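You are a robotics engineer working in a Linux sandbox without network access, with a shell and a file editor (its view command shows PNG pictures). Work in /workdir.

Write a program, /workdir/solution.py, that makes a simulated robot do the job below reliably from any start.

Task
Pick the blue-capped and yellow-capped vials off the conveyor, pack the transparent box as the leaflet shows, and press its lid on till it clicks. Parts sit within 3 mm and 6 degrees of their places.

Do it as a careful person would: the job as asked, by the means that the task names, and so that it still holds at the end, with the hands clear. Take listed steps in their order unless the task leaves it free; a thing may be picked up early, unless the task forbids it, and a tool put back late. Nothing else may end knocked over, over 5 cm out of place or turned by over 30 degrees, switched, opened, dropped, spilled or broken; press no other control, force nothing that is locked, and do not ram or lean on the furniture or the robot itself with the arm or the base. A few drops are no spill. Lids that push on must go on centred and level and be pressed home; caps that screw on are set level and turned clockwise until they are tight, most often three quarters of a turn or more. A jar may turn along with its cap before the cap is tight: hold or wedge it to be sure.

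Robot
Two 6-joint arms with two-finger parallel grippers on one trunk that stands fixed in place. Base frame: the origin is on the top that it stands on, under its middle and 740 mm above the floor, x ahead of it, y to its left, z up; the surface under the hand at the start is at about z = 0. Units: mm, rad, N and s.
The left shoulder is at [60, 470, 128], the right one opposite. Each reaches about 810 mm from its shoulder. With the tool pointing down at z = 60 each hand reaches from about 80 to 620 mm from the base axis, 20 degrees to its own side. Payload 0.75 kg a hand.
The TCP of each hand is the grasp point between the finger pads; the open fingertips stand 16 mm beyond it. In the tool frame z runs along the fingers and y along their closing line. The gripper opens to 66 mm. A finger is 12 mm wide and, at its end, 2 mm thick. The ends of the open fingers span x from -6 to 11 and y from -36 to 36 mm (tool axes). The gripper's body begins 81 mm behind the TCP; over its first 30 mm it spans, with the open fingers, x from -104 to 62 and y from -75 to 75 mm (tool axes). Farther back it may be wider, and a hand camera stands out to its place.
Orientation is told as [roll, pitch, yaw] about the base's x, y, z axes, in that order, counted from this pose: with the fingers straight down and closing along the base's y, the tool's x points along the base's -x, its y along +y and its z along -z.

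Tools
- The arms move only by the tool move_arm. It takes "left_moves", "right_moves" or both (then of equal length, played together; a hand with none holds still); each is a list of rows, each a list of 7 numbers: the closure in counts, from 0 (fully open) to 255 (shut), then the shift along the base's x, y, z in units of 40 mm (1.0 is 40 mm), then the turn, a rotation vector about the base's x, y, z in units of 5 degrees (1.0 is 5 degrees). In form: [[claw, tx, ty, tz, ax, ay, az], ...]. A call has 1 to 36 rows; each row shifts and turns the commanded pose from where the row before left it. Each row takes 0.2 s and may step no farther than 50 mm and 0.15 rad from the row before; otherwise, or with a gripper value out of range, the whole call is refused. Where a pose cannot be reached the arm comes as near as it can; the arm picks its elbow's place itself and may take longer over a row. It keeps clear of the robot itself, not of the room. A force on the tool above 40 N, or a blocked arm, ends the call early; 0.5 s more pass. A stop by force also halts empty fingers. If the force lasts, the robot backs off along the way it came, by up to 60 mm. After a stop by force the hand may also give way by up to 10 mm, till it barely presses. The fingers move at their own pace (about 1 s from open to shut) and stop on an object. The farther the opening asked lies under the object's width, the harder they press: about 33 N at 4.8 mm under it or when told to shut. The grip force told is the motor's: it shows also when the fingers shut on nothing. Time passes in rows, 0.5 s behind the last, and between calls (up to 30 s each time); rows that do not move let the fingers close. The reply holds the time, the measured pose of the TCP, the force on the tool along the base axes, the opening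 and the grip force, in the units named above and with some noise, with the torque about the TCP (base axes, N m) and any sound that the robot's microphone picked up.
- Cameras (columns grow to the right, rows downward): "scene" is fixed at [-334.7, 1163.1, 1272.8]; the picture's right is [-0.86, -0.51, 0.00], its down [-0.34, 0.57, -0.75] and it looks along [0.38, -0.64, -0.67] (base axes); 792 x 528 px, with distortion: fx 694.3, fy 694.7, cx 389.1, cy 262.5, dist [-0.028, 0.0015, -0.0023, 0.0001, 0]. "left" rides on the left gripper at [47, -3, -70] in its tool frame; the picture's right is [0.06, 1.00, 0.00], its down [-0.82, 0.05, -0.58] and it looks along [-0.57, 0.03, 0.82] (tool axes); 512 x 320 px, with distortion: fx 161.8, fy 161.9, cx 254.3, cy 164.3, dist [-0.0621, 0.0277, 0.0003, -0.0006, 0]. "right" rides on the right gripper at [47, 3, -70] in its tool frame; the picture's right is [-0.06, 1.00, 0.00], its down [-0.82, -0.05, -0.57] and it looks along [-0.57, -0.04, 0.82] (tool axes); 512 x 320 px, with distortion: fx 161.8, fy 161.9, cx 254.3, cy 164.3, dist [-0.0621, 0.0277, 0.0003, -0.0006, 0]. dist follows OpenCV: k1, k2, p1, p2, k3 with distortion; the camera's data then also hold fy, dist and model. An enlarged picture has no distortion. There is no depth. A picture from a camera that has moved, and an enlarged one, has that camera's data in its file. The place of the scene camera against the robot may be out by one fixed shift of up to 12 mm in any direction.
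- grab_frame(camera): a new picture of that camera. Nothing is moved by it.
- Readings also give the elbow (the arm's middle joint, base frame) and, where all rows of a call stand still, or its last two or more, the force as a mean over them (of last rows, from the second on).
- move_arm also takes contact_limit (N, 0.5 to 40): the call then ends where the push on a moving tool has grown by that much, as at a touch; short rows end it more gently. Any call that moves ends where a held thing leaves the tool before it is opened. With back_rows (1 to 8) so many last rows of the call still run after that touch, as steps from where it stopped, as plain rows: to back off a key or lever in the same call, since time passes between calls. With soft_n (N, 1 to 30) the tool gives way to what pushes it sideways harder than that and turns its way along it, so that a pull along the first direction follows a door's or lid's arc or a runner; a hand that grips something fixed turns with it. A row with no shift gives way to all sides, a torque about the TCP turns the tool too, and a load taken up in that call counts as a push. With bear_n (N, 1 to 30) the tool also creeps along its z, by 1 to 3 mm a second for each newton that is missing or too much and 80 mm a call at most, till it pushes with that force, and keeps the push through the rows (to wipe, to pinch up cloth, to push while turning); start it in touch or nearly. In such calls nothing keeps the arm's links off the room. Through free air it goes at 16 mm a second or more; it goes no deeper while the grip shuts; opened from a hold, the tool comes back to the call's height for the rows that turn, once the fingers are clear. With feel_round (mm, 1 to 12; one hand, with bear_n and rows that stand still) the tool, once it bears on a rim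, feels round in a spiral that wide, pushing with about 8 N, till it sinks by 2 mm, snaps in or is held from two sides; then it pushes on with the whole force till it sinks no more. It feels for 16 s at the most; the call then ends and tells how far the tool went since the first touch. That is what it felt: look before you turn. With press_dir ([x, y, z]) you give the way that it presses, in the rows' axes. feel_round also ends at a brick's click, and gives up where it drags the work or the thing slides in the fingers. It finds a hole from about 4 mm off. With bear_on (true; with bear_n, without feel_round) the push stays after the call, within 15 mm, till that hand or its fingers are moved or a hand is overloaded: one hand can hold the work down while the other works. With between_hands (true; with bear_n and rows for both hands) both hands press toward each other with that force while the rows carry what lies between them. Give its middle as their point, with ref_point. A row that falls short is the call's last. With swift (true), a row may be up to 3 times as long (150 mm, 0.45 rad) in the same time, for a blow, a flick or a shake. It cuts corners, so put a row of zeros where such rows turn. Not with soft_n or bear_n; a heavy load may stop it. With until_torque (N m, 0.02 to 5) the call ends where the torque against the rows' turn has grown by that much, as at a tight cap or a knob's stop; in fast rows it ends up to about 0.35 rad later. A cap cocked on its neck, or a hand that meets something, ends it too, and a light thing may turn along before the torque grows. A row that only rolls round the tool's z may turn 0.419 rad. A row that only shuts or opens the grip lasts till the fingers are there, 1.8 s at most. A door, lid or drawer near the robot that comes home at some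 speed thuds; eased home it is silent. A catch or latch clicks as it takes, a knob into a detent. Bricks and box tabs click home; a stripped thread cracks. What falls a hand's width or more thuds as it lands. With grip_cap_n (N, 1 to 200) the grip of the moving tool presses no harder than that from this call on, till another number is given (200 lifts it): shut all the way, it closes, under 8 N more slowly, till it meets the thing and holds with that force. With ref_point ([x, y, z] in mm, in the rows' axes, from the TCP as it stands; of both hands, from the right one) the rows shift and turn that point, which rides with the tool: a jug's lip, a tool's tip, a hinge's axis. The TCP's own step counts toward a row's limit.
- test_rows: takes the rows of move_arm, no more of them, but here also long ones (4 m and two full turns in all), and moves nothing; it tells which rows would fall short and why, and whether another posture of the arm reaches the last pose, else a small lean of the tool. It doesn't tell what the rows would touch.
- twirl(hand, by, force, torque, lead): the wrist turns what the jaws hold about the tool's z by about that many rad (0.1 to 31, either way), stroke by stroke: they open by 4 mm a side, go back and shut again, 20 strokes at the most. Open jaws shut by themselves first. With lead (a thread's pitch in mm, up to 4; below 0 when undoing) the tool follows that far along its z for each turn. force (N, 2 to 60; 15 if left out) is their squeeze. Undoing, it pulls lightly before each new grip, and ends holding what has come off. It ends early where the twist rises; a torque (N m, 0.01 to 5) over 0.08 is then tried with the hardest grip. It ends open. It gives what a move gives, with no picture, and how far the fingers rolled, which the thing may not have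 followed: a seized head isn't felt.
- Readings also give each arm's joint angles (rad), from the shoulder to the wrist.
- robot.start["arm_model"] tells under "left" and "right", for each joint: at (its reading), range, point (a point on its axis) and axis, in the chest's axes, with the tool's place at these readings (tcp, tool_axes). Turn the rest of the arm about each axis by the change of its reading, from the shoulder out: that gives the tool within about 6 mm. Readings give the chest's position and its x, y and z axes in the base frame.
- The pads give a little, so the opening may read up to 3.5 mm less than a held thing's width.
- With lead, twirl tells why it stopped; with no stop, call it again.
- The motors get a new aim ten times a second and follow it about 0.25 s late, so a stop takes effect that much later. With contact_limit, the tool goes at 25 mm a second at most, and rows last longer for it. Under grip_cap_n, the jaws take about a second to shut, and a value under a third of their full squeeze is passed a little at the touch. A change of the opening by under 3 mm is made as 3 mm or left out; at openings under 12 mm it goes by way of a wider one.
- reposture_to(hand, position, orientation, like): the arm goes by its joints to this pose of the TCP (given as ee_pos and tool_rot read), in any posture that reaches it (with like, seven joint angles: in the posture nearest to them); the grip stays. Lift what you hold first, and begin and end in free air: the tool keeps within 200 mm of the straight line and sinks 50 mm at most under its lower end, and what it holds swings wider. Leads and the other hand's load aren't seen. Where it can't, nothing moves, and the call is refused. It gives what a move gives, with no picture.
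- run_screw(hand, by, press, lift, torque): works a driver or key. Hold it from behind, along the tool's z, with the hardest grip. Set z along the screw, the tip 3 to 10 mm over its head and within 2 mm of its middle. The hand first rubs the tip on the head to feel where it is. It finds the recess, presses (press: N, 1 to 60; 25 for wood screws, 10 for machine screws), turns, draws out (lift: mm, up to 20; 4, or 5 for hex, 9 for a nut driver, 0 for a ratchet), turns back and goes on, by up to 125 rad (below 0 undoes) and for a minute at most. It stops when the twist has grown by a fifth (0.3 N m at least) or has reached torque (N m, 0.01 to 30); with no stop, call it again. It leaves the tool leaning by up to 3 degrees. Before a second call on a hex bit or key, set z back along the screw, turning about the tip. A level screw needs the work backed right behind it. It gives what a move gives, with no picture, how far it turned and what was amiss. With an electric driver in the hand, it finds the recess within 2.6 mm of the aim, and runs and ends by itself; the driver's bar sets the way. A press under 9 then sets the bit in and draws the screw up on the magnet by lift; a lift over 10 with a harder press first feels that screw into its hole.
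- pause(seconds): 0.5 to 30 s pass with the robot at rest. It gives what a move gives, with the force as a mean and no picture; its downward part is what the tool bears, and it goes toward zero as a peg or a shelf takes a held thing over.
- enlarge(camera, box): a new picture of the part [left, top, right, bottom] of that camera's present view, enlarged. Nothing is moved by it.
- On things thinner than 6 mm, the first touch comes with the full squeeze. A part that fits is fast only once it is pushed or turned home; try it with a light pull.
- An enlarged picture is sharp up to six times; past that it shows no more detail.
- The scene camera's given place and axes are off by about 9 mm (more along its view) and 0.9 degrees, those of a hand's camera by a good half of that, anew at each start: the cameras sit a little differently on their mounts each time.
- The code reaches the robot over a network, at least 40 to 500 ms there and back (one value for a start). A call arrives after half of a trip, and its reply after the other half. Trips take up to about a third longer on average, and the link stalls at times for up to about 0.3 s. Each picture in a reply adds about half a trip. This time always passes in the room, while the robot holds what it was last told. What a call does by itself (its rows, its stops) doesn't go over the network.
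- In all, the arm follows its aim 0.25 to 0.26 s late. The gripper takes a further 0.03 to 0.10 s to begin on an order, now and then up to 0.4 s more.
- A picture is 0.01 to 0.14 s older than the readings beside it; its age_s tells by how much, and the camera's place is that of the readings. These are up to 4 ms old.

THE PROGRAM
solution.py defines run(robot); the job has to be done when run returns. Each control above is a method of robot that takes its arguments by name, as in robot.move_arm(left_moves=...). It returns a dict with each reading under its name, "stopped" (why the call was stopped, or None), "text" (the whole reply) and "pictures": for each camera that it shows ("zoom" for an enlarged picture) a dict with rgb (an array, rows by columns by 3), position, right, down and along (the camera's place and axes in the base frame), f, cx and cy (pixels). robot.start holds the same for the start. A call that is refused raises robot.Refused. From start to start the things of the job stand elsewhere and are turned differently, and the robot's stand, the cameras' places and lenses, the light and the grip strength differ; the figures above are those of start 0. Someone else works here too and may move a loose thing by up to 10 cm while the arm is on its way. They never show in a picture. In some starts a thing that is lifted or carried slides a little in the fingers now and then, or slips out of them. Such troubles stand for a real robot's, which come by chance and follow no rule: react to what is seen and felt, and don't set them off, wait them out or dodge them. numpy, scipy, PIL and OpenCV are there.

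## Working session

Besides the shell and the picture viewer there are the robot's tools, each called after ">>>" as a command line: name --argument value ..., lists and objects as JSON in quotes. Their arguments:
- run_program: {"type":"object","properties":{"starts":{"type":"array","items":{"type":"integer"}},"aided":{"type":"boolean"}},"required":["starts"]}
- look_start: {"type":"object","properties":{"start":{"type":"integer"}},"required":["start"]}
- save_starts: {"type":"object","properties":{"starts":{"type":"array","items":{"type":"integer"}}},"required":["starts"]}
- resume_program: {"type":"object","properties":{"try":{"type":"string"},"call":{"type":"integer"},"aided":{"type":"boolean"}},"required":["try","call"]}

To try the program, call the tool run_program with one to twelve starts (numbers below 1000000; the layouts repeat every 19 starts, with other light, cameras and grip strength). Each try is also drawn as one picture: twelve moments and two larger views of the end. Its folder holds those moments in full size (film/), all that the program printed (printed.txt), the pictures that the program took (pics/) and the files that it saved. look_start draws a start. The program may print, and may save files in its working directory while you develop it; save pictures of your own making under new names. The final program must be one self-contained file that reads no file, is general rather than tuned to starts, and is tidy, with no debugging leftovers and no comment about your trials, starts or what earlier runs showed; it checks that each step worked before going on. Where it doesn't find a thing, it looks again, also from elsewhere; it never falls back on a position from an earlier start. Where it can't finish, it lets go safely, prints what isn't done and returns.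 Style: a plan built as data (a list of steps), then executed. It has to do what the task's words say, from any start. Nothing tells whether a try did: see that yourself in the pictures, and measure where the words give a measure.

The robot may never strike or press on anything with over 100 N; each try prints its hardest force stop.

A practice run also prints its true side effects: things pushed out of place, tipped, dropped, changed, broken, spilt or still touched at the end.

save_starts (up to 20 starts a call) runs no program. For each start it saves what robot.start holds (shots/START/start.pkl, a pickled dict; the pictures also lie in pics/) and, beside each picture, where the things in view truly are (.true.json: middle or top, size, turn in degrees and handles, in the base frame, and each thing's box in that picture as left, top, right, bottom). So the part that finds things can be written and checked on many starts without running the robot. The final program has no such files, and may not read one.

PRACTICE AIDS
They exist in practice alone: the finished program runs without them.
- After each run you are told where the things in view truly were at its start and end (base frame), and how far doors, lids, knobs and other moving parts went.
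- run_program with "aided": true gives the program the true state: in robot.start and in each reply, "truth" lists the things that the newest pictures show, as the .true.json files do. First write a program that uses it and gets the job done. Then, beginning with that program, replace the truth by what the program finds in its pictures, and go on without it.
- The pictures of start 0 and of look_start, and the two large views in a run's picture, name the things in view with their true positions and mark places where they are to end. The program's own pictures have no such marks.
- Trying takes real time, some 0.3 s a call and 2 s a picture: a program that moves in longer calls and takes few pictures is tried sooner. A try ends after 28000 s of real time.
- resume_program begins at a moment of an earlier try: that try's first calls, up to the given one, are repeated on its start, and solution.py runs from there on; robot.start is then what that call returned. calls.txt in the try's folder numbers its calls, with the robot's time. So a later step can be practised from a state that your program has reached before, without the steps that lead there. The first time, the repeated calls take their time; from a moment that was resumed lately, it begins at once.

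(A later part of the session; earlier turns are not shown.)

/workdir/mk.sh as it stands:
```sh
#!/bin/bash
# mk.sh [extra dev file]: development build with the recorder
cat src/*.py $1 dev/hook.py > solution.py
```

>>> run_program --starts '[534,575,523,526,529,530,544,547,556,562,570,578]'

```text
start 534: the program ran to its end; ended at 742 s after 455 calls; force stops 0; side effects: none; picture: runs/041_start534/film.png
truly, at the start (base frame, mm): vial insert middle [168.0, 186.0, 19.0], turned 114.0 degrees; blue-capped sample vial middle [421.0, 290.0, 74.0], turned 39.0 degrees; blue-capped sample vial middle [426.0, 176.0, 74.0], turned -102.0 degrees; yellow-capped solvent vial middle [425.0, 115.0, 74.0], turned -135.0 degrees; blue-capped sample vial middle [435.0, 65.0, 74.0], turned -12.0 degrees; blue-capped sample vial middle [435.0, -5.0, 74.0], turned -50.0 degrees; yellow-capped solvent vial middle [432.0, -84.0, 74.0], turned 125.0 degrees; blue-capped sample vial middle [435.0, -135.0, 74.0], turned -86.0 degrees; blue-capped sample vial middle [434.0, -246.0, 74.0], turned -117.0 degrees; yellow-capped solvent vial middle [434.0, -307.0, 74.0], turned -138.0 degrees; blue-capped sample vial middle [430.0, -375.0, 74.0], turned -101.0 degrees; blue-capped sample vial middle [420.0, -474.0, 74.0], turned 30.0 degrees; yellow-capped solvent vial middle [424.0, -517.0, 74.0], turned 10.0 degrees; desiccant canister middle [485.0, -415.0, 16.0], turned -62.0 degrees; transparent lid middle [254.0, -430.0, 16.0], turned -28.0 degrees; red-capped sample vial middle [434.0, -184.0, 74.0], turned -134.0 degrees
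truly, at the end (base frame, mm): vial insert middle [273.0, -125.0, 23.0], turned 90.0 degrees; blue-capped sample vial middle [314.0, -39.0, 31.0], turned -5.0 degrees; blue-capped sample vial middle [232.0, -39.0, 31.0], turned -146.0 degrees; yellow-capped solvent vial middle [273.0, -39.0, 31.0], turned -180.0 degrees; blue-capped sample vial middle [232.0, -80.0, 31.0], turned -71.0 degrees; blue-capped sample vial middle [314.0, -80.0, 31.0], turned -21.0 degrees; yellow-capped solvent vial middle [273.0, -81.0, 31.0], turned 141.0 degrees; blue-capped sample vial middle [231.0, -171.0, 31.0], turned -130.0 degrees; blue-capped sample vial middle [231.0, -211.0, 31.0], turned -147.0 degrees; yellow-capped solvent vial middle [272.0, -211.0, 31.0], turned -94.0 degrees; blue-capped sample vial middle [313.0, -212.0, 31.0], turned -41.0 degrees; blue-capped sample vial middle [314.0, -170.0, 31.0], turned 59.0 degrees; yellow-capped solvent vial middle [272.0, -171.0, 31.0], turned 56.0 degrees; desiccant canister middle [273.0, -126.0, 38.0], turned -2.0 degrees; transparent lid middle [274.0, -124.0, 72.0], turned 90.0 degrees; red-capped sample vial middle [434.0, -184.0, 74.0], turned -134.0 degrees
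real 848 s, cpu 53 s, calls 455, pictures 145

start 575: the program ran to its end; ended at 736 s after 451 calls; force stops 0; side effects: none; picture: runs/041_start575/film.png
truly, at the start (base frame, mm): vial insert middle [161.0, 272.0, 19.0], turned -50.0 degrees; blue-capped sample vial middle [433.0, 333.0, 74.0], turned -88.0 degrees; blue-capped sample vial middle [426.0, 276.0, 74.0], turned -102.0 degrees; yellow-capped solvent vial middle [426.0, 379.0, 74.0], turned -57.0 degrees; blue-capped sample vial middle [432.0, 152.0, 74.0], turned -117.0 degrees; blue-capped sample vial middle [435.0, 95.0, 74.0], turned -50.0 degrees; yellow-capped solvent vial middle [429.0, 33.0, 74.0], turned -91.0 degrees; blue-capped sample vial middle [426.0, -26.0, 74.0], turned -84.0 degrees; blue-capped sample vial middle [434.0, -146.0, 74.0], turned -117.0 degrees; yellow-capped solvent vial middle [434.0, -207.0, 74.0], turned -138.0 degrees; blue-capped sample vial middle [425.0, -266.0, 74.0], turned -90.0 degrees; blue-capped sample vial middle [430.0, -342.0, 74.0], turned -79.0 degrees; yellow-capped solvent vial middle [428.0, -387.0, 74.0], turned -125.0 degrees; desiccant canister middle [115.0, -60.0, 16.0], turned 31.0 degrees; transparent lid middle [258.0, -425.0, 16.0], turned -97.0 degrees; large transparent box middle [275.0, -25.0, 31.0], turned -90.0 degrees
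truly, at the end (base frame, mm): vial insert middle [273.0, -23.0, 23.0], turned -90.0 degrees; blue-capped sample vial middle [315.0, 62.0, 31.0], turned -163.0 degrees; blue-capped sample vial middle [232.0, 64.0, 31.0], turned -162.0 degrees; yellow-capped solvent vial middle [272.0, 24.0, 31.0], turned -102.0 degrees; blue-capped sample vial middle [232.0, 23.0, 31.0], turned -86.0 degrees; blue-capped sample vial middle [315.0, 22.0, 31.0], turned -35.0 degrees; yellow-capped solvent vial middle [273.0, 64.0, 31.0], turned -137.0 degrees; blue-capped sample vial middle [314.0, -67.0, 31.0], turned -99.0 degrees; blue-capped sample vial middle [232.0, -108.0, 31.0], turned -164.0 degrees; yellow-capped solvent vial middle [274.0, -109.0, 31.0], turned -78.0 degrees; blue-capped sample vial middle [232.0, -68.0, 31.0], turned -105.0 degrees; blue-capped sample vial middle [313.0, -108.0, 31.0], turned -19.0 degrees; yellow-capped solvent vial middle [273.0, -67.0, 31.0], turned -64.0 degrees; desiccant canister middle [274.0, -22.0, 38.0], turned -11.0 degrees; transparent lid middle [275.0, -24.0, 72.0], turned -90.0 degrees
put the desiccant into the middle of the insert: the desiccant is no longer where it was
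real 779 s, cpu 51 s, calls 451, pictures 139

start 523: the program ran to its end; ended at 774 s after 452 calls; force stops 0; side effects: none; picture: runs/041_start523/film.png
truly, at the start (base frame, mm): vial insert middle [130.0, 285.0, 19.0], turned 149.0 degrees; blue-capped sample vial middle [322.0, 323.0, 74.0], turned 51.0 degrees; blue-capped sample vial middle [336.0, 374.0, 74.0], turned -55.0 degrees; yellow-capped solvent vial middle [325.0, 215.0, 74.0], turned -135.0 degrees; blue-capped sample vial middle [332.0, 152.0, 74.0], turned -117.0 degrees; blue-capped sample vial middle [335.0, 95.0, 74.0], turned -50.0 degrees; yellow-capped solvent vial middle [329.0, 33.0, 74.0], turned -91.0 degrees; blue-capped sample vial middle [328.0, -15.0, 74.0], turned -98.0 degrees; blue-capped sample vial middle [334.0, -146.0, 74.0], turned -117.0 degrees; yellow-capped solvent vial middle [334.0, -207.0, 74.0], turned -138.0 degrees; blue-capped sample vial middle [324.0, -254.0, 74.0], turned 2.0 degrees; blue-capped sample vial middle [330.0, -456.0, 74.0], turned -53.0 degrees; yellow-capped solvent vial middle [328.0, -387.0, 74.0], turned -125.0 degrees; desiccant canister middle [264.0, -179.0, 16.0], turned -143.0 degrees; transparent lid middle [92.0, -272.0, 16.0], turned -166.0 degrees; red-capped sample vial middle [334.0, -84.0, 74.0], turned -134.0 degrees
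truly, at the end (base frame, mm): vial insert middle [174.0, -27.0, 23.0], turned 90.0 degrees; blue-capped sample vial middle [214.0, 60.0, 31.0], turned -10.0 degrees; blue-capped sample vial middle [214.0, 18.0, 31.0], turned -86.0 degrees; yellow-capped solvent vial middle [174.0, 60.0, 31.0], turned 179.0 degrees; blue-capped sample vial middle [132.0, 19.0, 31.0], turned -87.0 degrees; blue-capped sample vial middle [132.0, 60.0, 31.0], turned -81.0 degrees; yellow-capped solvent vial middle [173.0, 18.0, 31.0], turned -106.0 degrees; blue-capped sample vial middle [133.0, -113.0, 31.0], turned -143.0 degrees; blue-capped sample vial middle [215.0, -114.0, 31.0], turned -88.0 degrees; yellow-capped solvent vial middle [173.0, -73.0, 31.0], turned -113.0 degrees; blue-capped sample vial middle [132.0, -72.0, 31.0], turned -43.0 degrees; blue-capped sample vial middle [214.0, -73.0, 31.0], turned -39.0 degrees; yellow-capped solvent vial middle [173.0, -113.0, 31.0], turned -51.0 degrees; desiccant canister middle [173.0, -28.0, 38.0], turned -114.0 degrees; transparent lid middle [175.0, -25.0, 72.0], turned -90.0 degrees; red-capped sample vial middle [334.0, -84.0, 74.0], turned -134.0 degrees
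put the desiccant into the middle of the insert: the desiccant is no longer where it was
real 855 s, cpu 55 s, calls 452, pictures 138

start 526: the program ran to its end; ended at 881 s after 502 calls; force stops 0; side effects: none; picture: runs/041_start526/film.png
truly, at the start (base frame, mm): vial insert middle [249.0, 356.0, 19.0], turned 177.0 degrees; blue-capped sample vial middle [429.0, 488.0, 74.0], turned -86.0 degrees; blue-capped sample vial middle [426.0, 376.0, 74.0], turned -102.0 degrees; yellow-capped solvent vial middle [425.0, 316.0, 74.0], turned -135.0 degrees; blue-capped sample vial middle [432.0, 252.0, 74.0], turned -117.0 degrees; blue-capped sample vial middle [424.0, 175.0, 74.0], turned 12.0 degrees; yellow-capped solvent vial middle [429.0, 133.0, 74.0], turned -91.0 degrees; blue-capped sample vial middle [426.0, 74.0, 74.0], turned -84.0 degrees; blue-capped sample vial middle [434.0, -46.0, 74.0], turned -117.0 degrees; yellow-capped solvent vial middle [434.0, -107.0, 74.0], turned -138.0 degrees; blue-capped sample vial middle [425.0, -166.0, 74.0], turned -90.0 degrees; blue-capped sample vial middle [427.0, -225.0, 74.0], turned -108.0 degrees; yellow-capped solvent vial middle [428.0, -287.0, 74.0], turned -125.0 degrees; desiccant canister middle [512.0, 13.0, 16.0], turned 154.0 degrees; transparent lid middle [120.0, -290.0, 16.0], turned -152.0 degrees; red-capped sample vial middle [434.0, 16.0, 74.0], turned -134.0 degrees
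truly, at the end (base frame, mm): vial insert middle [273.0, 76.0, 23.0], turned 90.0 degrees; blue-capped sample vial middle [231.0, 121.0, 31.0], turned -101.0 degrees; blue-capped sample vial middle [314.0, 122.0, 31.0], turned -86.0 degrees; yellow-capped solvent vial middle [273.0, 121.0, 31.0], turned -165.0 degrees; blue-capped sample vial middle [315.0, 162.0, 31.0], turned -176.0 degrees; blue-capped sample vial middle [231.0, 163.0, 31.0], turned 56.0 degrees; yellow-capped solvent vial middle [273.0, 163.0, 31.0], turned -136.0 degrees; blue-capped sample vial middle [314.0, 31.0, 31.0], turned -69.0 degrees; blue-capped sample vial middle [314.0, -10.0, 31.0], turned -87.0 degrees; yellow-capped solvent vial middle [272.0, 30.0, 31.0], turned -123.0 degrees; blue-capped sample vial middle [233.0, 31.0, 31.0], turned -120.0 degrees; blue-capped sample vial middle [232.0, -11.0, 31.0], turned -138.0 degrees; yellow-capped solvent vial middle [274.0, -10.0, 31.0], turned -65.0 degrees; desiccant canister middle [274.0, 75.0, 38.0], turned 154.0 degrees; transparent lid middle [274.0, 76.0, 72.0], turned 90.0 degrees
real 939 s, cpu 54 s, calls 502, pictures 152

start 529: the program ran to its end; ended at 710 s after 453 calls; force stops 0; side effects: none; picture: runs/041_start529/film.png
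truly, at the start (base frame, mm): vial insert middle [292.0, 389.0, 19.0], turned 84.0 degrees; blue-capped sample vial middle [438.0, 463.0, 74.0], turned -98.0 degrees; blue-capped sample vial middle [426.0, 376.0, 74.0], turned -102.0 degrees; yellow-capped solvent vial middle [426.0, 315.0, 74.0], turned -135.0 degrees; blue-capped sample vial middle [424.0, 269.0, 74.0], turned -137.0 degrees; blue-capped sample vial middle [435.0, 195.0, 74.0], turned -50.0 degrees; yellow-capped solvent vial middle [429.0, 133.0, 74.0], turned -91.0 degrees; blue-capped sample vial middle [426.0, 74.0, 74.0], turned -84.0 degrees; blue-capped sample vial middle [434.0, -46.0, 74.0], turned -117.0 degrees; yellow-capped solvent vial middle [434.0, -107.0, 74.0], turned -138.0 degrees; blue-capped sample vial middle [430.0, -347.0, 74.0], turned 45.0 degrees; blue-capped sample vial middle [440.0, -235.0, 74.0], turned -176.0 degrees; yellow-capped solvent vial middle [428.0, -287.0, 74.0], turned -125.0 degrees; desiccant canister middle [271.0, -94.0, 16.0], turned -74.0 degrees; transparent lid middle [171.0, -246.0, 16.0], turned 149.0 degrees; red-capped sample vial middle [434.0, 16.0, 74.0], turned -134.0 degrees
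truly, at the end (base frame, mm): vial insert middle [273.0, 75.0, 23.0], turned 90.0 degrees; blue-capped sample vial middle [232.0, 121.0, 31.0], turned -98.0 degrees; blue-capped sample vial middle [314.0, 121.0, 31.0], turned -113.0 degrees; yellow-capped solvent vial middle [273.0, 121.0, 31.0], turned -166.0 degrees; blue-capped sample vial middle [314.0, 162.0, 31.0], turned -107.0 degrees; blue-capped sample vial middle [314.0, 30.0, 31.0], turned -51.0 degrees; yellow-capped solvent vial middle [274.0, 162.0, 31.0], turned -136.0 degrees; blue-capped sample vial middle [233.0, 162.0, 31.0], turned -129.0 degrees; blue-capped sample vial middle [314.0, -11.0, 31.0], turned -73.0 degrees; yellow-capped solvent vial middle [272.0, 29.0, 31.0], turned -124.0 degrees; blue-capped sample vial middle [231.0, -11.0, 31.0], turned 30.0 degrees; blue-capped sample vial middle [232.0, 29.0, 31.0], turned 153.0 degrees; yellow-capped solvent vial middle [272.0, -12.0, 31.0], turned -66.0 degrees; desiccant canister middle [274.0, 75.0, 38.0], turned -59.0 degrees; transparent lid middle [274.0, 76.0, 72.0], turned 90.0 degrees
real 776 s, cpu 49 s, calls 453, pictures 139

start 530: the program ran to its end; ended at 732 s after 456 calls; force stops 0; side effects: none; picture: runs/041_start530/film.png
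truly, at the start (base frame, mm): vial insert middle [243.0, 459.0, 19.0], turned -124.0 degrees; blue-capped sample vial middle [438.0, 492.0, 74.0], turned -82.0 degrees; blue-capped sample vial middle [420.0, 418.0, 74.0], turned 28.0 degrees; yellow-capped solvent vial middle [426.0, 365.0, 74.0], turned -135.0 degrees; blue-capped sample vial middle [432.0, 302.0, 74.0], turned -117.0 degrees; blue-capped sample vial middle [438.0, 257.0, 74.0], turned 77.0 degrees; yellow-capped solvent vial middle [429.0, 183.0, 74.0], turned -91.0 degrees; blue-capped sample vial middle [432.0, 113.0, 74.0], turned -92.0 degrees; blue-capped sample vial middle [421.0, 1.0, 74.0], turned 124.0 degrees; yellow-capped solvent vial middle [434.0, -57.0, 74.0], turned -138.0 degrees; blue-capped sample vial middle [436.0, -129.0, 74.0], turned -91.0 degrees; blue-capped sample vial middle [427.0, -175.0, 74.0], turned -108.0 degrees; yellow-capped solvent vial middle [420.0, -242.0, 74.0], turned 54.0 degrees; desiccant canister middle [62.0, 138.0, 16.0], turned -164.0 degrees; transparent lid middle [156.0, -262.0, 16.0], turned -69.0 degrees; red-capped sample vial middle [434.0, 66.0, 74.0], turned -134.0 degrees
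truly, at the end (base frame, mm): vial insert middle [273.0, 126.0, 23.0], turned -90.0 degrees; blue-capped sample vial middle [233.0, 212.0, 31.0], turned -173.0 degrees; blue-capped sample vial middle [231.0, 171.0, 31.0], turned 28.0 degrees; yellow-capped solvent vial middle [273.0, 171.0, 31.0], turned 177.0 degrees; blue-capped sample vial middle [313.0, 81.0, 31.0], turned -117.0 degrees; blue-capped sample vial middle [313.0, 170.0, 31.0], turned 88.0 degrees; yellow-capped solvent vial middle [272.0, 212.0, 31.0], turned -121.0 degrees; blue-capped sample vial middle [313.0, 213.0, 31.0], turned -123.0 degrees; blue-capped sample vial middle [231.0, 81.0, 31.0], turned -175.0 degrees; yellow-capped solvent vial middle [272.0, 80.0, 31.0], turned -108.0 degrees; blue-capped sample vial middle [314.0, 39.0, 31.0], turned -61.0 degrees; blue-capped sample vial middle [231.0, 39.0, 31.0], turned -63.0 degrees; yellow-capped solvent vial middle [272.0, 39.0, 31.0], turned 114.0 degrees; desiccant canister middle [274.0, 126.0, 38.0], turned -135.0 degrees; transparent lid middle [275.0, 125.0, 72.0], turned -90.0 degrees; large transparent box middle [275.0, 125.0, 31.0], turned -90.0 degrees
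real 840 s, cpu 53 s, calls 456, pictures 142

start 544: the program ran to its end; ended at 1001 s after 473 calls; force stops 0; side effects: none; picture: runs/041_start544/film.png
truly, at the start (base frame, mm): vial insert middle [274.0, 366.0, 19.0], turned -179.0 degrees; blue-capped sample vial middle [440.0, 397.0, 74.0], turned 173.0 degrees; blue-capped sample vial middle [428.0, 511.0, 74.0], turned -13.0 degrees; yellow-capped solvent vial middle [426.0, 315.0, 74.0], turned -135.0 degrees; blue-capped sample vial middle [425.0, 266.0, 74.0], turned 143.0 degrees; blue-capped sample vial middle [424.0, 205.0, 74.0], turned -52.0 degrees; yellow-capped solvent vial middle [429.0, 133.0, 74.0], turned -91.0 degrees; blue-capped sample vial middle [430.0, 90.0, 74.0], turned -82.0 degrees; blue-capped sample vial middle [434.0, -46.0, 74.0], turned -117.0 degrees; yellow-capped solvent vial middle [439.0, -363.0, 74.0], turned -120.0 degrees; blue-capped sample vial middle [429.0, -152.0, 74.0], turned -92.0 degrees; blue-capped sample vial middle [427.0, -225.0, 74.0], turned -108.0 degrees; yellow-capped solvent vial middle [428.0, -287.0, 74.0], turned -125.0 degrees; desiccant canister middle [522.0, -36.0, 16.0], turned 13.0 degrees; transparent lid middle [206.0, -254.0, 16.0], turned -166.0 degrees; large transparent box middle [275.0, 75.0, 31.0], turned -90.0 degrees
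truly, at the end (base frame, mm): vial insert middle [275.0, 76.0, 23.0], turned 90.0 degrees; blue-capped sample vial middle [314.0, 163.0, 31.0], turned 98.0 degrees; blue-capped sample vial middle [233.0, 162.0, 31.0], turned -102.0 degrees; yellow-capped solvent vial middle [274.0, 121.0, 31.0], turned -165.0 degrees; blue-capped sample vial middle [315.0, 120.0, 31.0], turned 172.0 degrees; blue-capped sample vial middle [233.0, 121.0, 31.0], turned -37.0 degrees; yellow-capped solvent vial middle [275.0, 162.0, 31.0], turned -121.0 degrees; blue-capped sample vial middle [315.0, 31.0, 31.0], turned -66.0 degrees; blue-capped sample vial middle [317.0, -11.0, 31.0], turned -87.0 degrees; yellow-capped solvent vial middle [274.0, 30.0, 31.0], turned -75.0 degrees; blue-capped sample vial middle [234.0, 30.0, 31.0], turned -122.0 degrees; blue-capped sample vial middle [234.0, -10.0, 31.0], turned -48.0 degrees; yellow-capped solvent vial middle [275.0, -11.0, 31.0], turned -65.0 degrees; desiccant canister middle [275.0, 75.0, 38.0], turned 58.0 degrees; transparent lid middle [274.0, 76.0, 72.0], turned -90.0 degrees
put the desiccant into the middle of the insert: the desiccant is no longer where it was
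real 929 s, cpu 48 s, calls 473, pictures 143

start 547: the program ran to its end; ended at 909 s after 480 calls; force stops 0; side effects: none; picture: runs/041_start547/film.png
truly, at the start (base frame, mm): vial insert middle [221.0, 541.0, 19.0], turned 80.0 degrees; blue-capped sample vial middle [426.0, 536.0, 74.0], turned 99.0 degrees; blue-capped sample vial middle [429.0, 411.0, 74.0], turned -95.0 degrees; yellow-capped solvent vial middle [426.0, 365.0, 74.0], turned -135.0 degrees; blue-capped sample vial middle [432.0, 302.0, 74.0], turned -117.0 degrees; blue-capped sample vial middle [439.0, 235.0, 74.0], turned -153.0 degrees; yellow-capped solvent vial middle [429.0, 183.0, 74.0], turned -91.0 degrees; blue-capped sample vial middle [425.0, 118.0, 74.0], turned -86.0 degrees; blue-capped sample vial middle [428.0, 22.0, 74.0], turned 83.0 degrees; yellow-capped solvent vial middle [434.0, -57.0, 74.0], turned -138.0 degrees; blue-capped sample vial middle [437.0, -114.0, 74.0], turned -89.0 degrees; blue-capped sample vial middle [427.0, -175.0, 74.0], turned -108.0 degrees; yellow-capped solvent vial middle [438.0, -290.0, 74.0], turned 137.0 degrees; desiccant canister middle [93.0, 148.0, 16.0], turned 2.0 degrees; transparent lid middle [136.0, -196.0, 16.0], turned -131.0 degrees; large transparent box middle [275.0, 125.0, 31.0], turned -90.0 degrees
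truly, at the end (base frame, mm): vial insert middle [273.0, 127.0, 23.0], turned -90.0 degrees; blue-capped sample vial middle [232.0, 214.0, 31.0], turned -6.0 degrees; blue-capped sample vial middle [313.0, 213.0, 31.0], turned -169.0 degrees; yellow-capped solvent vial middle [272.0, 214.0, 31.0], turned 150.0 degrees; blue-capped sample vial middle [314.0, 83.0, 31.0], turned -116.0 degrees; blue-capped sample vial middle [231.0, 83.0, 31.0], turned -123.0 degrees; yellow-capped solvent vial middle [273.0, 172.0, 31.0], turned -105.0 degrees; blue-capped sample vial middle [313.0, 173.0, 31.0], turned -69.0 degrees; blue-capped sample vial middle [233.0, 173.0, 31.0], turned 38.0 degrees; yellow-capped solvent vial middle [272.0, 82.0, 31.0], turned -123.0 degrees; blue-capped sample vial middle [313.0, 40.0, 31.0], turned -59.0 degrees; blue-capped sample vial middle [232.0, 42.0, 31.0], turned -61.0 degrees; yellow-capped solvent vial middle [273.0, 40.0, 31.0], turned -163.0 degrees; desiccant canister middle [274.0, 127.0, 38.0], turned 33.0 degrees; transparent lid middle [274.0, 126.0, 72.0], turned -90.0 degrees; large transparent box middle [274.0, 126.0, 31.0], turned -90.0 degrees
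real 897 s, cpu 56 s, calls 480, pictures 148

start 556: the program ran to its end; ended at 856 s after 460 calls; force stops 0; side effects: none; picture: runs/041_start556/film.png
truly, at the start (base frame, mm): vial insert middle [161.0, 272.0, 19.0], turned -50.0 degrees; blue-capped sample vial middle [433.0, 333.0, 74.0], turned -88.0 degrees; blue-capped sample vial middle [426.0, 276.0, 74.0], turned -102.0 degrees; yellow-capped solvent vial middle [426.0, 379.0, 74.0], turned -57.0 degrees; blue-capped sample vial middle [432.0, 152.0, 74.0], turned -117.0 degrees; blue-capped sample vial middle [435.0, 95.0, 74.0], turned -50.0 degrees; yellow-capped solvent vial middle [429.0, 33.0, 74.0], turned -91.0 degrees; blue-capped sample vial middle [426.0, -26.0, 74.0], turned -84.0 degrees; blue-capped sample vial middle [434.0, -146.0, 74.0], turned -117.0 degrees; yellow-capped solvent vial middle [434.0, -207.0, 74.0], turned -138.0 degrees; blue-capped sample vial middle [425.0, -266.0, 74.0], turned -90.0 degrees; blue-capped sample vial middle [430.0, -342.0, 74.0], turned -79.0 degrees; yellow-capped solvent vial middle [428.0, -387.0, 74.0], turned -125.0 degrees; desiccant canister middle [115.0, -60.0, 16.0], turned 31.0 degrees; transparent lid middle [258.0, -425.0, 16.0], turned -97.0 degrees; red-capped sample vial middle [434.0, -84.0, 74.0], turned -134.0 degrees
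truly, at the end (base frame, mm): vial insert middle [273.0, -25.0, 23.0], turned -90.0 degrees; blue-capped sample vial middle [313.0, 61.0, 31.0], turned -165.0 degrees; blue-capped sample vial middle [231.0, 62.0, 31.0], turned -169.0 degrees; yellow-capped solvent vial middle [272.0, 20.0, 31.0], turned -101.0 degrees; blue-capped sample vial middle [232.0, 19.0, 31.0], turned -75.0 degrees; blue-capped sample vial middle [313.0, 20.0, 31.0], turned -36.0 degrees; yellow-capped solvent vial middle [272.0, 61.0, 31.0], turned -134.0 degrees; blue-capped sample vial middle [313.0, -71.0, 31.0], turned -99.0 degrees; blue-capped sample vial middle [232.0, -111.0, 31.0], turned -73.0 degrees; yellow-capped solvent vial middle [272.0, -111.0, 31.0], turned -94.0 degrees; blue-capped sample vial middle [231.0, -71.0, 31.0], turned -105.0 degrees; blue-capped sample vial middle [313.0, -112.0, 31.0], turned -4.0 degrees; yellow-capped solvent vial middle [273.0, -71.0, 31.0], turned -65.0 degrees; desiccant canister middle [272.0, -25.0, 38.0], turned 1.0 degrees; transparent lid middle [274.0, -25.0, 72.0], turned 90.0 degrees
press the lid on till it clicks: the right arm was stopped in row 9 (right hand): the held thing left the tool
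real 859 s, cpu 51 s, calls 460, pictures 139

start 562: the program ran to its end; ended at 782 s after 474 calls; force stops 0; side effects: none; picture: runs/041_start562/film.png
truly, at the start (base frame, mm): vial insert middle [195.0, 297.0, 19.0], turned 10.0 degrees; blue-capped sample vial middle [436.0, 406.0, 74.0], turned -88.0 degrees; blue-capped sample vial middle [439.0, 324.0, 74.0], turned 95.0 degrees; yellow-capped solvent vial middle [426.0, 265.0, 74.0], turned -135.0 degrees; blue-capped sample vial middle [435.0, 222.0, 74.0], turned 2.0 degrees; blue-capped sample vial middle [435.0, 145.0, 74.0], turned -50.0 degrees; yellow-capped solvent vial middle [429.0, 83.0, 74.0], turned -91.0 degrees; blue-capped sample vial middle [425.0, 14.0, 74.0], turned -88.0 degrees; blue-capped sample vial middle [434.0, -96.0, 74.0], turned -117.0 degrees; yellow-capped solvent vial middle [434.0, -157.0, 74.0], turned -138.0 degrees; blue-capped sample vial middle [432.0, -222.0, 74.0], turned -90.0 degrees; blue-capped sample vial middle [431.0, -395.0, 74.0], turned -3.0 degrees; yellow-capped solvent vial middle [428.0, -337.0, 74.0], turned -125.0 degrees; desiccant canister middle [379.0, 32.0, 16.0], turned -115.0 degrees; transparent lid middle [143.0, -256.0, 16.0], turned -48.0 degrees; red-capped sample vial middle [434.0, -34.0, 74.0], turned -134.0 degrees
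truly, at the end (base frame, mm): vial insert middle [274.0, 25.0, 23.0], turned -90.0 degrees; blue-capped sample vial middle [316.0, 71.0, 31.0], turned -74.0 degrees; blue-capped sample vial middle [234.0, 111.0, 31.0], turned 19.0 degrees; yellow-capped solvent vial middle [274.0, 69.0, 31.0], turned -165.0 degrees; blue-capped sample vial middle [232.0, 70.0, 31.0], turned 17.0 degrees; blue-capped sample vial middle [316.0, 111.0, 31.0], turned -80.0 degrees; yellow-capped solvent vial middle [275.0, 111.0, 31.0], turned -135.0 degrees; blue-capped sample vial middle [315.0, -19.0, 31.0], turned -72.0 degrees; blue-capped sample vial middle [315.0, -61.0, 31.0], turned -89.0 degrees; yellow-capped solvent vial middle [273.0, -61.0, 31.0], turned -93.0 degrees; blue-capped sample vial middle [233.0, -60.0, 31.0], turned -120.0 degrees; blue-capped sample vial middle [232.0, -20.0, 31.0], turned -1.0 degrees; yellow-capped solvent vial middle [275.0, -21.0, 31.0], turned -80.0 degrees; desiccant canister middle [274.0, 25.0, 38.0], turned -176.0 degrees; transparent lid middle [274.0, 24.0, 72.0], turned -90.0 degrees
put the insert into the box: the insert is no longer where it was
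real 824 s, cpu 52 s, calls 474, pictures 142

start 570: the program ran to its end; ended at 681 s after 411 calls; force stops 0; side effects: none; picture: runs/041_start570/film.png
truly, at the start (base frame, mm): vial insert middle [243.0, 385.0, 19.0], turned 99.0 degrees; blue-capped sample vial middle [439.0, 426.0, 74.0], turned -99.0 degrees; blue-capped sample vial middle [428.0, 365.0, 74.0], turned -101.0 degrees; yellow-capped solvent vial middle [426.0, 315.0, 74.0], turned -135.0 degrees; blue-capped sample vial middle [432.0, 252.0, 74.0], turned -117.0 degrees; blue-capped sample vial middle [435.0, 195.0, 74.0], turned -50.0 degrees; yellow-capped solvent vial middle [429.0, 133.0, 74.0], turned -91.0 degrees; blue-capped sample vial middle [426.0, 74.0, 74.0], turned -84.0 degrees; blue-capped sample vial middle [434.0, -46.0, 74.0], turned -117.0 degrees; yellow-capped solvent vial middle [434.0, -107.0, 74.0], turned -138.0 degrees; blue-capped sample vial middle [437.0, -333.0, 74.0], turned 63.0 degrees; yellow-capped solvent vial middle [428.0, -287.0, 74.0], turned -125.0 degrees; desiccant canister middle [125.0, -103.0, 16.0], turned 106.0 degrees; transparent lid middle [229.0, -258.0, 16.0], turned -143.0 degrees; red-capped sample vial middle [434.0, 16.0, 74.0], turned -134.0 degrees; large transparent box middle [275.0, 75.0, 31.0], turned -90.0 degrees
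truly, at the end (base frame, mm): vial insert middle [274.0, 74.0, 23.0], turned 90.0 degrees; blue-capped sample vial middle [315.0, 29.0, 31.0], turned -131.0 degrees; blue-capped sample vial middle [314.0, 160.0, 31.0], turned -85.0 degrees; yellow-capped solvent vial middle [273.0, 120.0, 31.0], turned -164.0 degrees; blue-capped sample vial middle [315.0, 119.0, 31.0], turned -113.0 degrees; blue-capped sample vial middle [232.0, 119.0, 31.0], turned -20.0 degrees; yellow-capped solvent vial middle [275.0, 159.0, 31.0], turned -136.0 degrees; blue-capped sample vial middle [234.0, 160.0, 31.0], turned -140.0 degrees; blue-capped sample vial middle [314.0, -13.0, 31.0], turned -178.0 degrees; yellow-capped solvent vial middle [274.0, 30.0, 31.0], turned -123.0 degrees; blue-capped sample vial middle [233.0, -13.0, 31.0], turned 138.0 degrees; blue-capped sample vial middle [232.0, 29.0, 31.0], turned -139.0 degrees; yellow-capped solvent vial middle [275.0, -12.0, 31.0], turned -65.0 degrees; desiccant canister middle [117.0, -91.0, 16.0], turned 108.0 degrees; transparent lid middle [229.0, -258.0, 16.0], turned -143.0 degrees; large transparent box middle [275.0, 75.0, 31.0], turned -90.0 degrees
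put the desiccant into the middle of the insert: the left arm has no clear way
put the desiccant into the middle of the insert: the left arm has no clear way
put the desiccant into the middle of the insert: the left arm has no clear way
put the desiccant into the middle of the insert: the left arm has no clear way
put the desiccant into the middle of the insert: the left arm has no clear way
put the desiccant into the middle of the insert: the left arm has no clear way
put the desiccant into the middle of the insert: the left arm has no clear way
put the desiccant into the middle of the insert: the left arm has no clear way
take the hands clear: the left arm has no clear way
take the hands clear: the left arm has no clear way
take the hands clear: the left arm has no clear way
take the hands clear: the left arm has no clear way
take the hands clear: the left arm has no clear way
take the hands clear: the left arm has no clear way
take the hands clear: the left arm has no clear way
take the hands clear: the left arm has no clear way
Not done: put the desiccant into the middle of the insert; press the lid on till it clicks
real 730 s, cpu 49 s, calls 411, pictures 123

start 578: the program ran to its end; ended at 734 s after 443 calls; force stops 0; side effects: none; picture: runs/041_start578/film.png
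truly, at the start (base frame, mm): vial insert middle [159.0, 291.0, 19.0], turned 29.0 degrees; blue-capped sample vial middle [385.0, 456.0, 74.0], turned 102.0 degrees; blue-capped sample vial middle [371.0, 352.0, 74.0], turned -156.0 degrees; yellow-capped solvent vial middle [390.0, 266.0, 74.0], turned 79.0 degrees; blue-capped sample vial middle [380.0, 407.0, 74.0], turned -15.0 degrees; blue-capped sample vial middle [385.0, 145.0, 74.0], turned -50.0 degrees; yellow-capped solvent vial middle [379.0, 83.0, 74.0], turned -91.0 degrees; blue-capped sample vial middle [376.0, 24.0, 74.0], turned -84.0 degrees; blue-capped sample vial middle [384.0, -96.0, 74.0], turned -117.0 degrees; yellow-capped solvent vial middle [389.0, -141.0, 74.0], turned 9.0 degrees; blue-capped sample vial middle [375.0, -203.0, 74.0], turned -88.0 degrees; blue-capped sample vial middle [377.0, -275.0, 74.0], turned -108.0 degrees; yellow-capped solvent vial middle [382.0, -395.0, 74.0], turned -83.0 degrees; desiccant canister middle [115.0, -69.0, 16.0], turned -60.0 degrees; transparent lid middle [106.0, -274.0, 16.0], turned -25.0 degrees; red-capped sample vial middle [384.0, -34.0, 74.0], turned -134.0 degrees
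truly, at the end (base frame, mm): vial insert middle [224.0, 25.0, 23.0], turned 90.0 degrees; blue-capped sample vial middle [183.0, 69.0, 31.0], turned 87.0 degrees; blue-capped sample vial middle [183.0, -21.0, 31.0], turned -142.0 degrees; yellow-capped solvent vial middle [224.0, 69.0, 31.0], turned 49.0 degrees; blue-capped sample vial middle [264.0, 70.0, 31.0], turned 0.0 degrees; blue-capped sample vial middle [183.0, 110.0, 31.0], turned -96.0 degrees; yellow-capped solvent vial middle [224.0, 110.0, 31.0], turned -136.0 degrees; blue-capped sample vial middle [265.0, 112.0, 31.0], turned -68.0 degrees; blue-capped sample vial middle [264.0, -62.0, 31.0], turned -163.0 degrees; yellow-capped solvent vial middle [223.0, -61.0, 31.0], turned 55.0 degrees; blue-capped sample vial middle [182.0, -60.0, 31.0], turned -42.0 degrees; blue-capped sample vial middle [265.0, -20.0, 31.0], turned -108.0 degrees; yellow-capped solvent vial middle [224.0, -20.0, 31.0], turned -24.0 degrees; desiccant canister middle [224.0, 26.0, 38.0], turned -77.0 degrees; transparent lid middle [225.0, 25.0, 72.0], turned -90.0 degrees
real 798 s, cpu 49 s, calls 443, pictures 137
```

```bash
cd /workdir; python st.py 041 q | cut -c1-330; awk -F'[][]' '$2>=385' runs/041_start570/log.txt | cut -c1-200 | head -60
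```

```text
== 041_start523
 389 r d c1.1 L15 | None
      [392] TROUBLE the desiccant is no longer where it was
      
== 041_start526
  30 l i c0.4 L0 | 0.3 (x-0.1 y-0.0 h28.1 s-0 r0.0 1.00) w30.0 0.7 0.7 0.6 0.7 (x-0.2 y-0.1 h28.0 s-4 r-0.1 0.88) <NO 1.1@49> 1.8 1.0[z+3] 1.4 0.3 1.0 <2.2@51> 1.7[z+6] 0.7 0.7 0.6 <0.3@-1>
 357 l b c3.1 L10 | 1.0 (x-0.3 y0.1 h41.1 s-10 r0.3 0.82) w20.4 (x-0.2 y0.1 h41.1 s-10 r0.4 0.78) H1.2 2.0 (x-0.2 y0.1 h41.1 s-10 r0.5 0.61) H0.4 1.3 0.4 1.5 <1.4@7> 1.0 UNSEEN <NO 1.2@-0> H1.2 2.0 H0.3 0.8 0.4 1.1 <0.8@8> 1.1 (x0.0 y0.1 h40.8 s-10 r0.7 0.55) <1.6@1>
== 041_start529
 417 r l c4.4 L25 | 0.6 (x0.7 y-0.0 h22.8 s-25 r-0.0 0.93) w13.3 1.0 1.2 0.1[z+4] 0.9[z+5] <NO 0.9@6> 1.1 0.2 0.7 <0.6@2> <0.6@2> snap
== 041_start530
 236 r b c3.1 L10 | 0.4 (x-0.4 y-0.1 h43.5 s-10 r-0.1 0.99) w20.4 H2.3 1.0[z-4] H0.1 0.3 0.8[z+5] <NO 0.8@12> H0.9 0.7 H0.3 0.9 0.4 0.8 <0.9@7> 0.6 (x-0.5 y-0.0 h43.5 s-10 r0.0 0.67) <0.8@0>
== 041_start534
 188 r b c3.4 L30 | (x0.7 y0.4 h35.6 s-30 r0.1 1.00) w22.4 H1.8 0.2 H0.1 1.5 1.6 1.1 0.7 <0.9@8> 0.8 UNSEEN <NO 1.0@1> H1.6 0.8 H0.4 0.5 0.6 <0.5@7> 0.4 <0.6@1>
 365 r b c2.2 L15 | 0.6 (x0.0 y0.4 h35.2 s-15 r0.1 0.98) w22.4 H3.2 0.8 kept 0.8 0.3 1.3 <1.0@7> 0.8 (x0.3 y0.4 h34.8 s-15 r0.0 0.68) <0.7@0>
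== 041_start544
 401 r d c4.4 L30 | None
      [404] TROUBLE the desiccant is no longer where it was
      
 409 r d c1.8 L25 | 1.6 (x2.3 y0.5 h32.6 s-25 r-0.0 0.94) w17.9 H0.8 0.7 H0.6 2.0 0.9 0.9 5.8[z+10] <NO 5.8@21> H0.8 2.2 H0.5 1.5 0.5 0.3 <0.6@13> 0.8 <0.4@1>
== 041_start547
 444 r l c4.6 L35 | (x0.9 y0.2 h21.5 s-35 r0.2 0.91) w13.1 0.8 0.4[z+5] 1.6[z+4] <NO 1.6@5> 1.8[z+5] 1.1 1.3 1.4 1.3 <0.7@2> <0.5@2> snap
== 041_start556
 420 r l c2.5 L10 | 0.6
      [431]    ## ['stopped in row 9 (right hand): the held thing left the tool; the commanded pose is now the measured one']
      
      [431] TROUBLE the right arm was stopped in row 9 (right hand): the held thing left the tool
      
== 041_start562
  30 l i c1.0 L0 | None
      [36] TROUBLE the insert is no longer where it was
      
== 041_start570
 383 l d c1.7 L20 | 0.4 (x0.6 y-0.2 h33.5 s-20 r0.2 1.00) w17.8
      [394] TROUBLE the left arm has no clear way
      
      [395]    ## ["stopped in row 3 (left hand): the force on the tool changed by as much as was asked; the commanded pose now lies on the row's line, as f
      
      [396] TROUBLE the left arm has no clear way
      
      [397] TROUBLE the left arm has no clear way
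      
      [398] TROUBLE the left arm has no clear way
      
      [399] TROUBLE the left arm has no clear way
      
      [400] TROUBLE the left arm has no clear way
      
      [401] TROUBLE the left arm has no clear way
      
      [402] TROUBLE the left arm has no clear way
      
      [404] TROUBLE the left arm has no clear way
      
      [405] TROUBLE the left arm has no clear way
      
      [406] TROUBLE the left arm has no clear way
      
      [407] TROUBLE the left arm has no clear way
      
      [408] TROUBLE the left arm has no clear way
      
      [409] TROUBLE the left arm has no clear way
      
      [410] TROUBLE the left arm has no clear way
      
      [411] TROUBLE the left arm has no clear way
      
== 041_start575
 389 r d c1.0 L10 | None
      [392] TROUBLE the desiccant is no longer where it was
      
== 041_start578
transfers 184 blocked 7
[387]   measured [ 0.65 -0.03  0.34  0.06 -0.13 -0.  ]
[389]     nudge miss [ 0.08 -0.36  0.95 -0.16  0.22 -0.21] z 34.3 F [-1.  16.2 -1.8]
[394]   load at pinch x,y 0.57 -0.22 height 33.5 swing -20.3 roll 0.2 share 1.00 n 63 w 17.8
[394]   picked width 17.8 held [12.16 -0.32 31.4 ]
[394] TROUBLE the left arm has no clear way
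[395]    ## ["stopped in row 3 (left hand): the force on the tool changed by as much as was asked; the commanded pose now lies on the row's line, as far along as the tool got"]
[396] STEP 16 put the desiccant into the middle of the insert
[396]   ! find the left arm has no clear way
[396] TROUBLE the left arm has no clear way
[397] STEP 16 put the desiccant into the middle of the insert
[397]   ! find the left arm has no clear way
[397] TROUBLE the left arm has no clear way
[398] STEP 16 put the desiccant into the middle of the insert
[398]   ! find the left arm has no clear way
[398] TROUBLE the left arm has no clear way
[399] STEP 16 put the desiccant into the middle of the insert
[399]   ! find the left arm has no clear way
[399] TROUBLE the left arm has no clear way
[400] STEP 16 put the desiccant into the middle of the insert
[400]   ! find the left arm has no clear way
[400] TROUBLE the left arm has no clear way
[401] STEP 16 put the desiccant into the middle of the insert
[401]   ! find the left arm has no clear way
[401] TROUBLE the left arm has no clear way
[402] STEP 16 put the desiccant into the middle of the insert
[402]   ! find the left arm has no clear way
[402] TROUBLE the left arm has no clear way
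[404] STEP 18 take the hands clear
[404] TROUBLE the left arm has no clear way
[405] STEP 18 take the hands clear
[405] TROUBLE the left arm has no clear way
[406] STEP 18 take the hands clear
[406] TROUBLE the left arm has no clear way
[407] STEP 18 take the hands clear
[407] TROUBLE the left arm has no clear way
[408] STEP 18 take the hands clear
[408] TROUBLE the left arm has no clear way
[409] STEP 18 take the hands clear
[409] TROUBLE the left arm has no clear way
[410] STEP 18 take the hands clear
[410] TROUBLE the left arm has no clear way
[411] STEP 18 take the hands clear
[411] TROUBLE the left arm has no clear way
```

View /workdir/runs/041_start570/film.png

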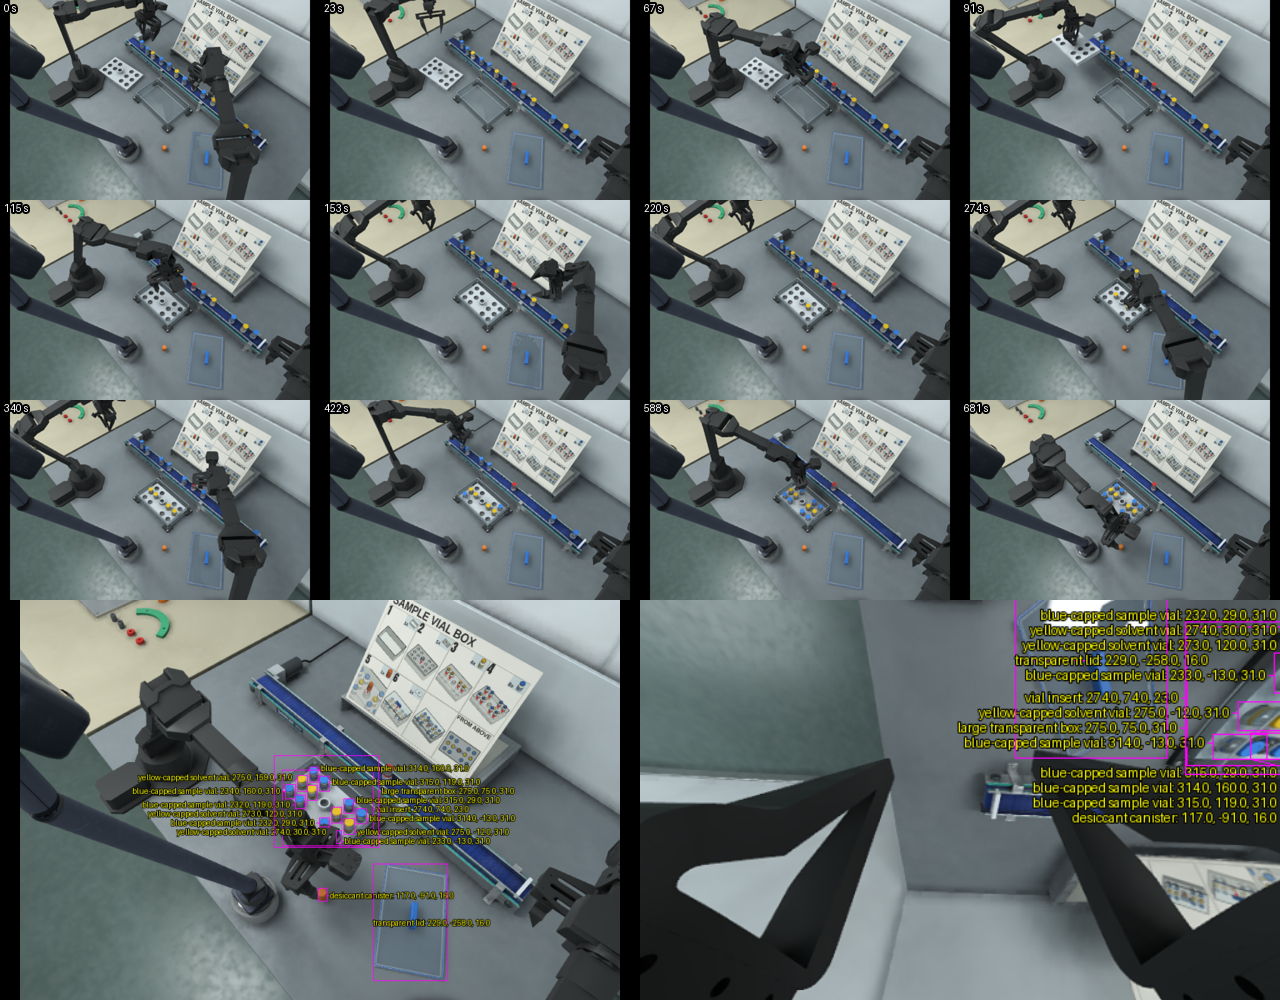

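```bash
cd /workdir && cat rp.py devlib.py mkres.py | head -120
```

```text
# replay a run with the solution that made it (or the present sources); keeps views and fits
import sys, types, importlib.util
from devlib import *
def replay(run, present=False, patch=None, stop=None):
    d=f'/workdir/runs/{run}'
    text=(src+open('/workdir/dev/hook.py').read()) if present else open(d+'/solution.py').read()
    m=types.ModuleType('m'); sys.modules['m']=m; exec(compile(text,'m','exec'),m.__dict__)
    rob=Replay(run,stop); m._STATE['rec']=rob; m.views={}; m.fits=[]; m.jobs=[]
    ol=m.Bench.look
    def look(s,*a,**k):
        v=ol(s,*a,**k); v.call=rob.i; m.views[rob.i]=v; v.pose0=v.pose; v.tool0=v.arm.tool; v.load0=v.arm.load and m.Thing(v.arm.load.kind,v.arm.load.pose.copy()); return v
    m.Bench.look=look
    of=m.fit
    def fit(view,outline,guess,*a,**k):
        r=of(view,outline,guess,*a,**k); m.fits.append((getattr(view,'call',0),outline,inv(view.pose)@guess,r._replace(pose=inv(view.pose)@r.pose))); return r
    m.fit=fit
    oi=m.Job.__init__
    def init(s,r): oi(s,r); m.jobs.append(s)
    m.Job.__init__=init
    if patch: patch(m)
    try: m._real_run(rob)
    except End: pass
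    except Exception as e: print('replay error',repr(e))
    m.job=m.jobs[0]; m.rob=rob
    return m
def drawn(m,call,s=1.5,best=True):
    v=m.views[call]; F=[f for f in m.fits if f[0]==call]
    if best:
        G={}
        for f in F:
            k=(f[1].__self__.name,tuple(np.round(f[3].pose[:3,3]/25)))
            if k not in G or f[3].count>=G[k][3].count: G[k]=f
        F=list(G.values())
    im=draw(v,[(v.pose@f[3].pose,f[1]) for f in F],s)
    cv2.putText(im,f'{call} '+' '.join('%s %.2f/%d'%(f[1].__self__.name[:3],f[3].share,f[3].count) for f in F[:6]),(3,14),0,0.45,(255,255,0),1)
    return im
if __name__=='__main__':
    m=replay(sys.argv[1]); calls=eval(sys.argv[2]); s=float(sys.argv[4]) if len(sys.argv)>4 else 1.0
    calls=[min(m.views,key=lambda c:abs(c-x)) for x in calls]
    sheet([drawn(m,c,s) for c in calls],int(sys.argv[3]) if len(sys.argv)>3 else 3)
import pickle, glob, json, sys, time, numpy as np, cv2, types
from tools_common import load, truth
from view import sheet
np.set_printoptions(linewidth=220,suppress=True,precision=2)
src=''.join(open(f).read() for f in sorted(glob.glob('/workdir/src/*.py')))
open('/workdir/tmp/sol.py','w').write(src); sys.path.insert(0,'/workdir/tmp')
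import sol
from sol import *
class Fake:
    def __init__(s,start): s.start=start
def draw(view,items,s=2,crop=None):
    im=cv2.resize(view.rgb.astype(np.uint8),None,fx=s,fy=s,interpolation=cv2.INTER_CUBIC)
    for (pose,outline),c in zip(items,[(255,0,0),(0,255,0),(255,0,255),(255,255,0),(0,255,255)]*5):
        T=inv(view.pose)@pose; o=outline(inv(T)[:3,3]) if callable(outline) else outline
        P=carry(T,o.points if hasattr(o,'points') else o)
        for (x,y),v in zip(view.pixels(P),view.shows(P)):
            if abs(x)<5000 and abs(y)<5000: cv2.circle(im,(int(((x+.5)*s-.5)*16),int(((y+.5)*s-.5)*16)),16,c if v else (90,90,255),-1,cv2.LINE_AA,4)
    return im
def unpack(r):
    r=dict(r)
    if r.get('pictures'): r['pictures']={c:{**p,'rgb':cv2.imdecode(p['rgb'],1)} for c,p in r['pictures'].items()}
    return r
class End(BaseException): pass
class Replay:
    class Refused(Exception): pass
    def __init__(s,run,stop=None):
        d=glob.glob(f'/workdir/runs/{run}*')[0] if not run.startswith('/') else run
        if '_' in run and not run.startswith('/'): d=f'/workdir/runs/{run}'
        st,s.log=pickle.load(open(d+'/rec.pkl','rb')); s.start=unpack(st); s.i=0; s.stop=stop
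    def __getattr__(s,name):
        if name.startswith('__'): raise AttributeError(name)
        def call(**k):
            if s.i>=len(s.log) or s.i==s.stop: raise End()
            n,_,r=s.log[s.i]
            if n!=name: print('replay diverged at',s.i,n,name); raise End()
            s.i+=1; return unpack(r)
        return call
# mkres.py run step [experiment file]: build a solution that resumes at that step
import sys,pickle,base64,zlib,subprocess
ck=pickle.load(open(f'/workdir/runs/{sys.argv[1]}/ck.pkl','rb')); k=int(sys.argv[2]); call,blob=ck[k]
open('/workdir/tmp/res.py','w').write((open(sys.argv[3]).read() if len(sys.argv)>3 else '')+f'\nRESUME = ({k}, {base64.b64encode(zlib.compress(blob))!r})\n')
subprocess.run(['/workdir/mk.sh','tmp/res.py']); print('resume at call',call)
```

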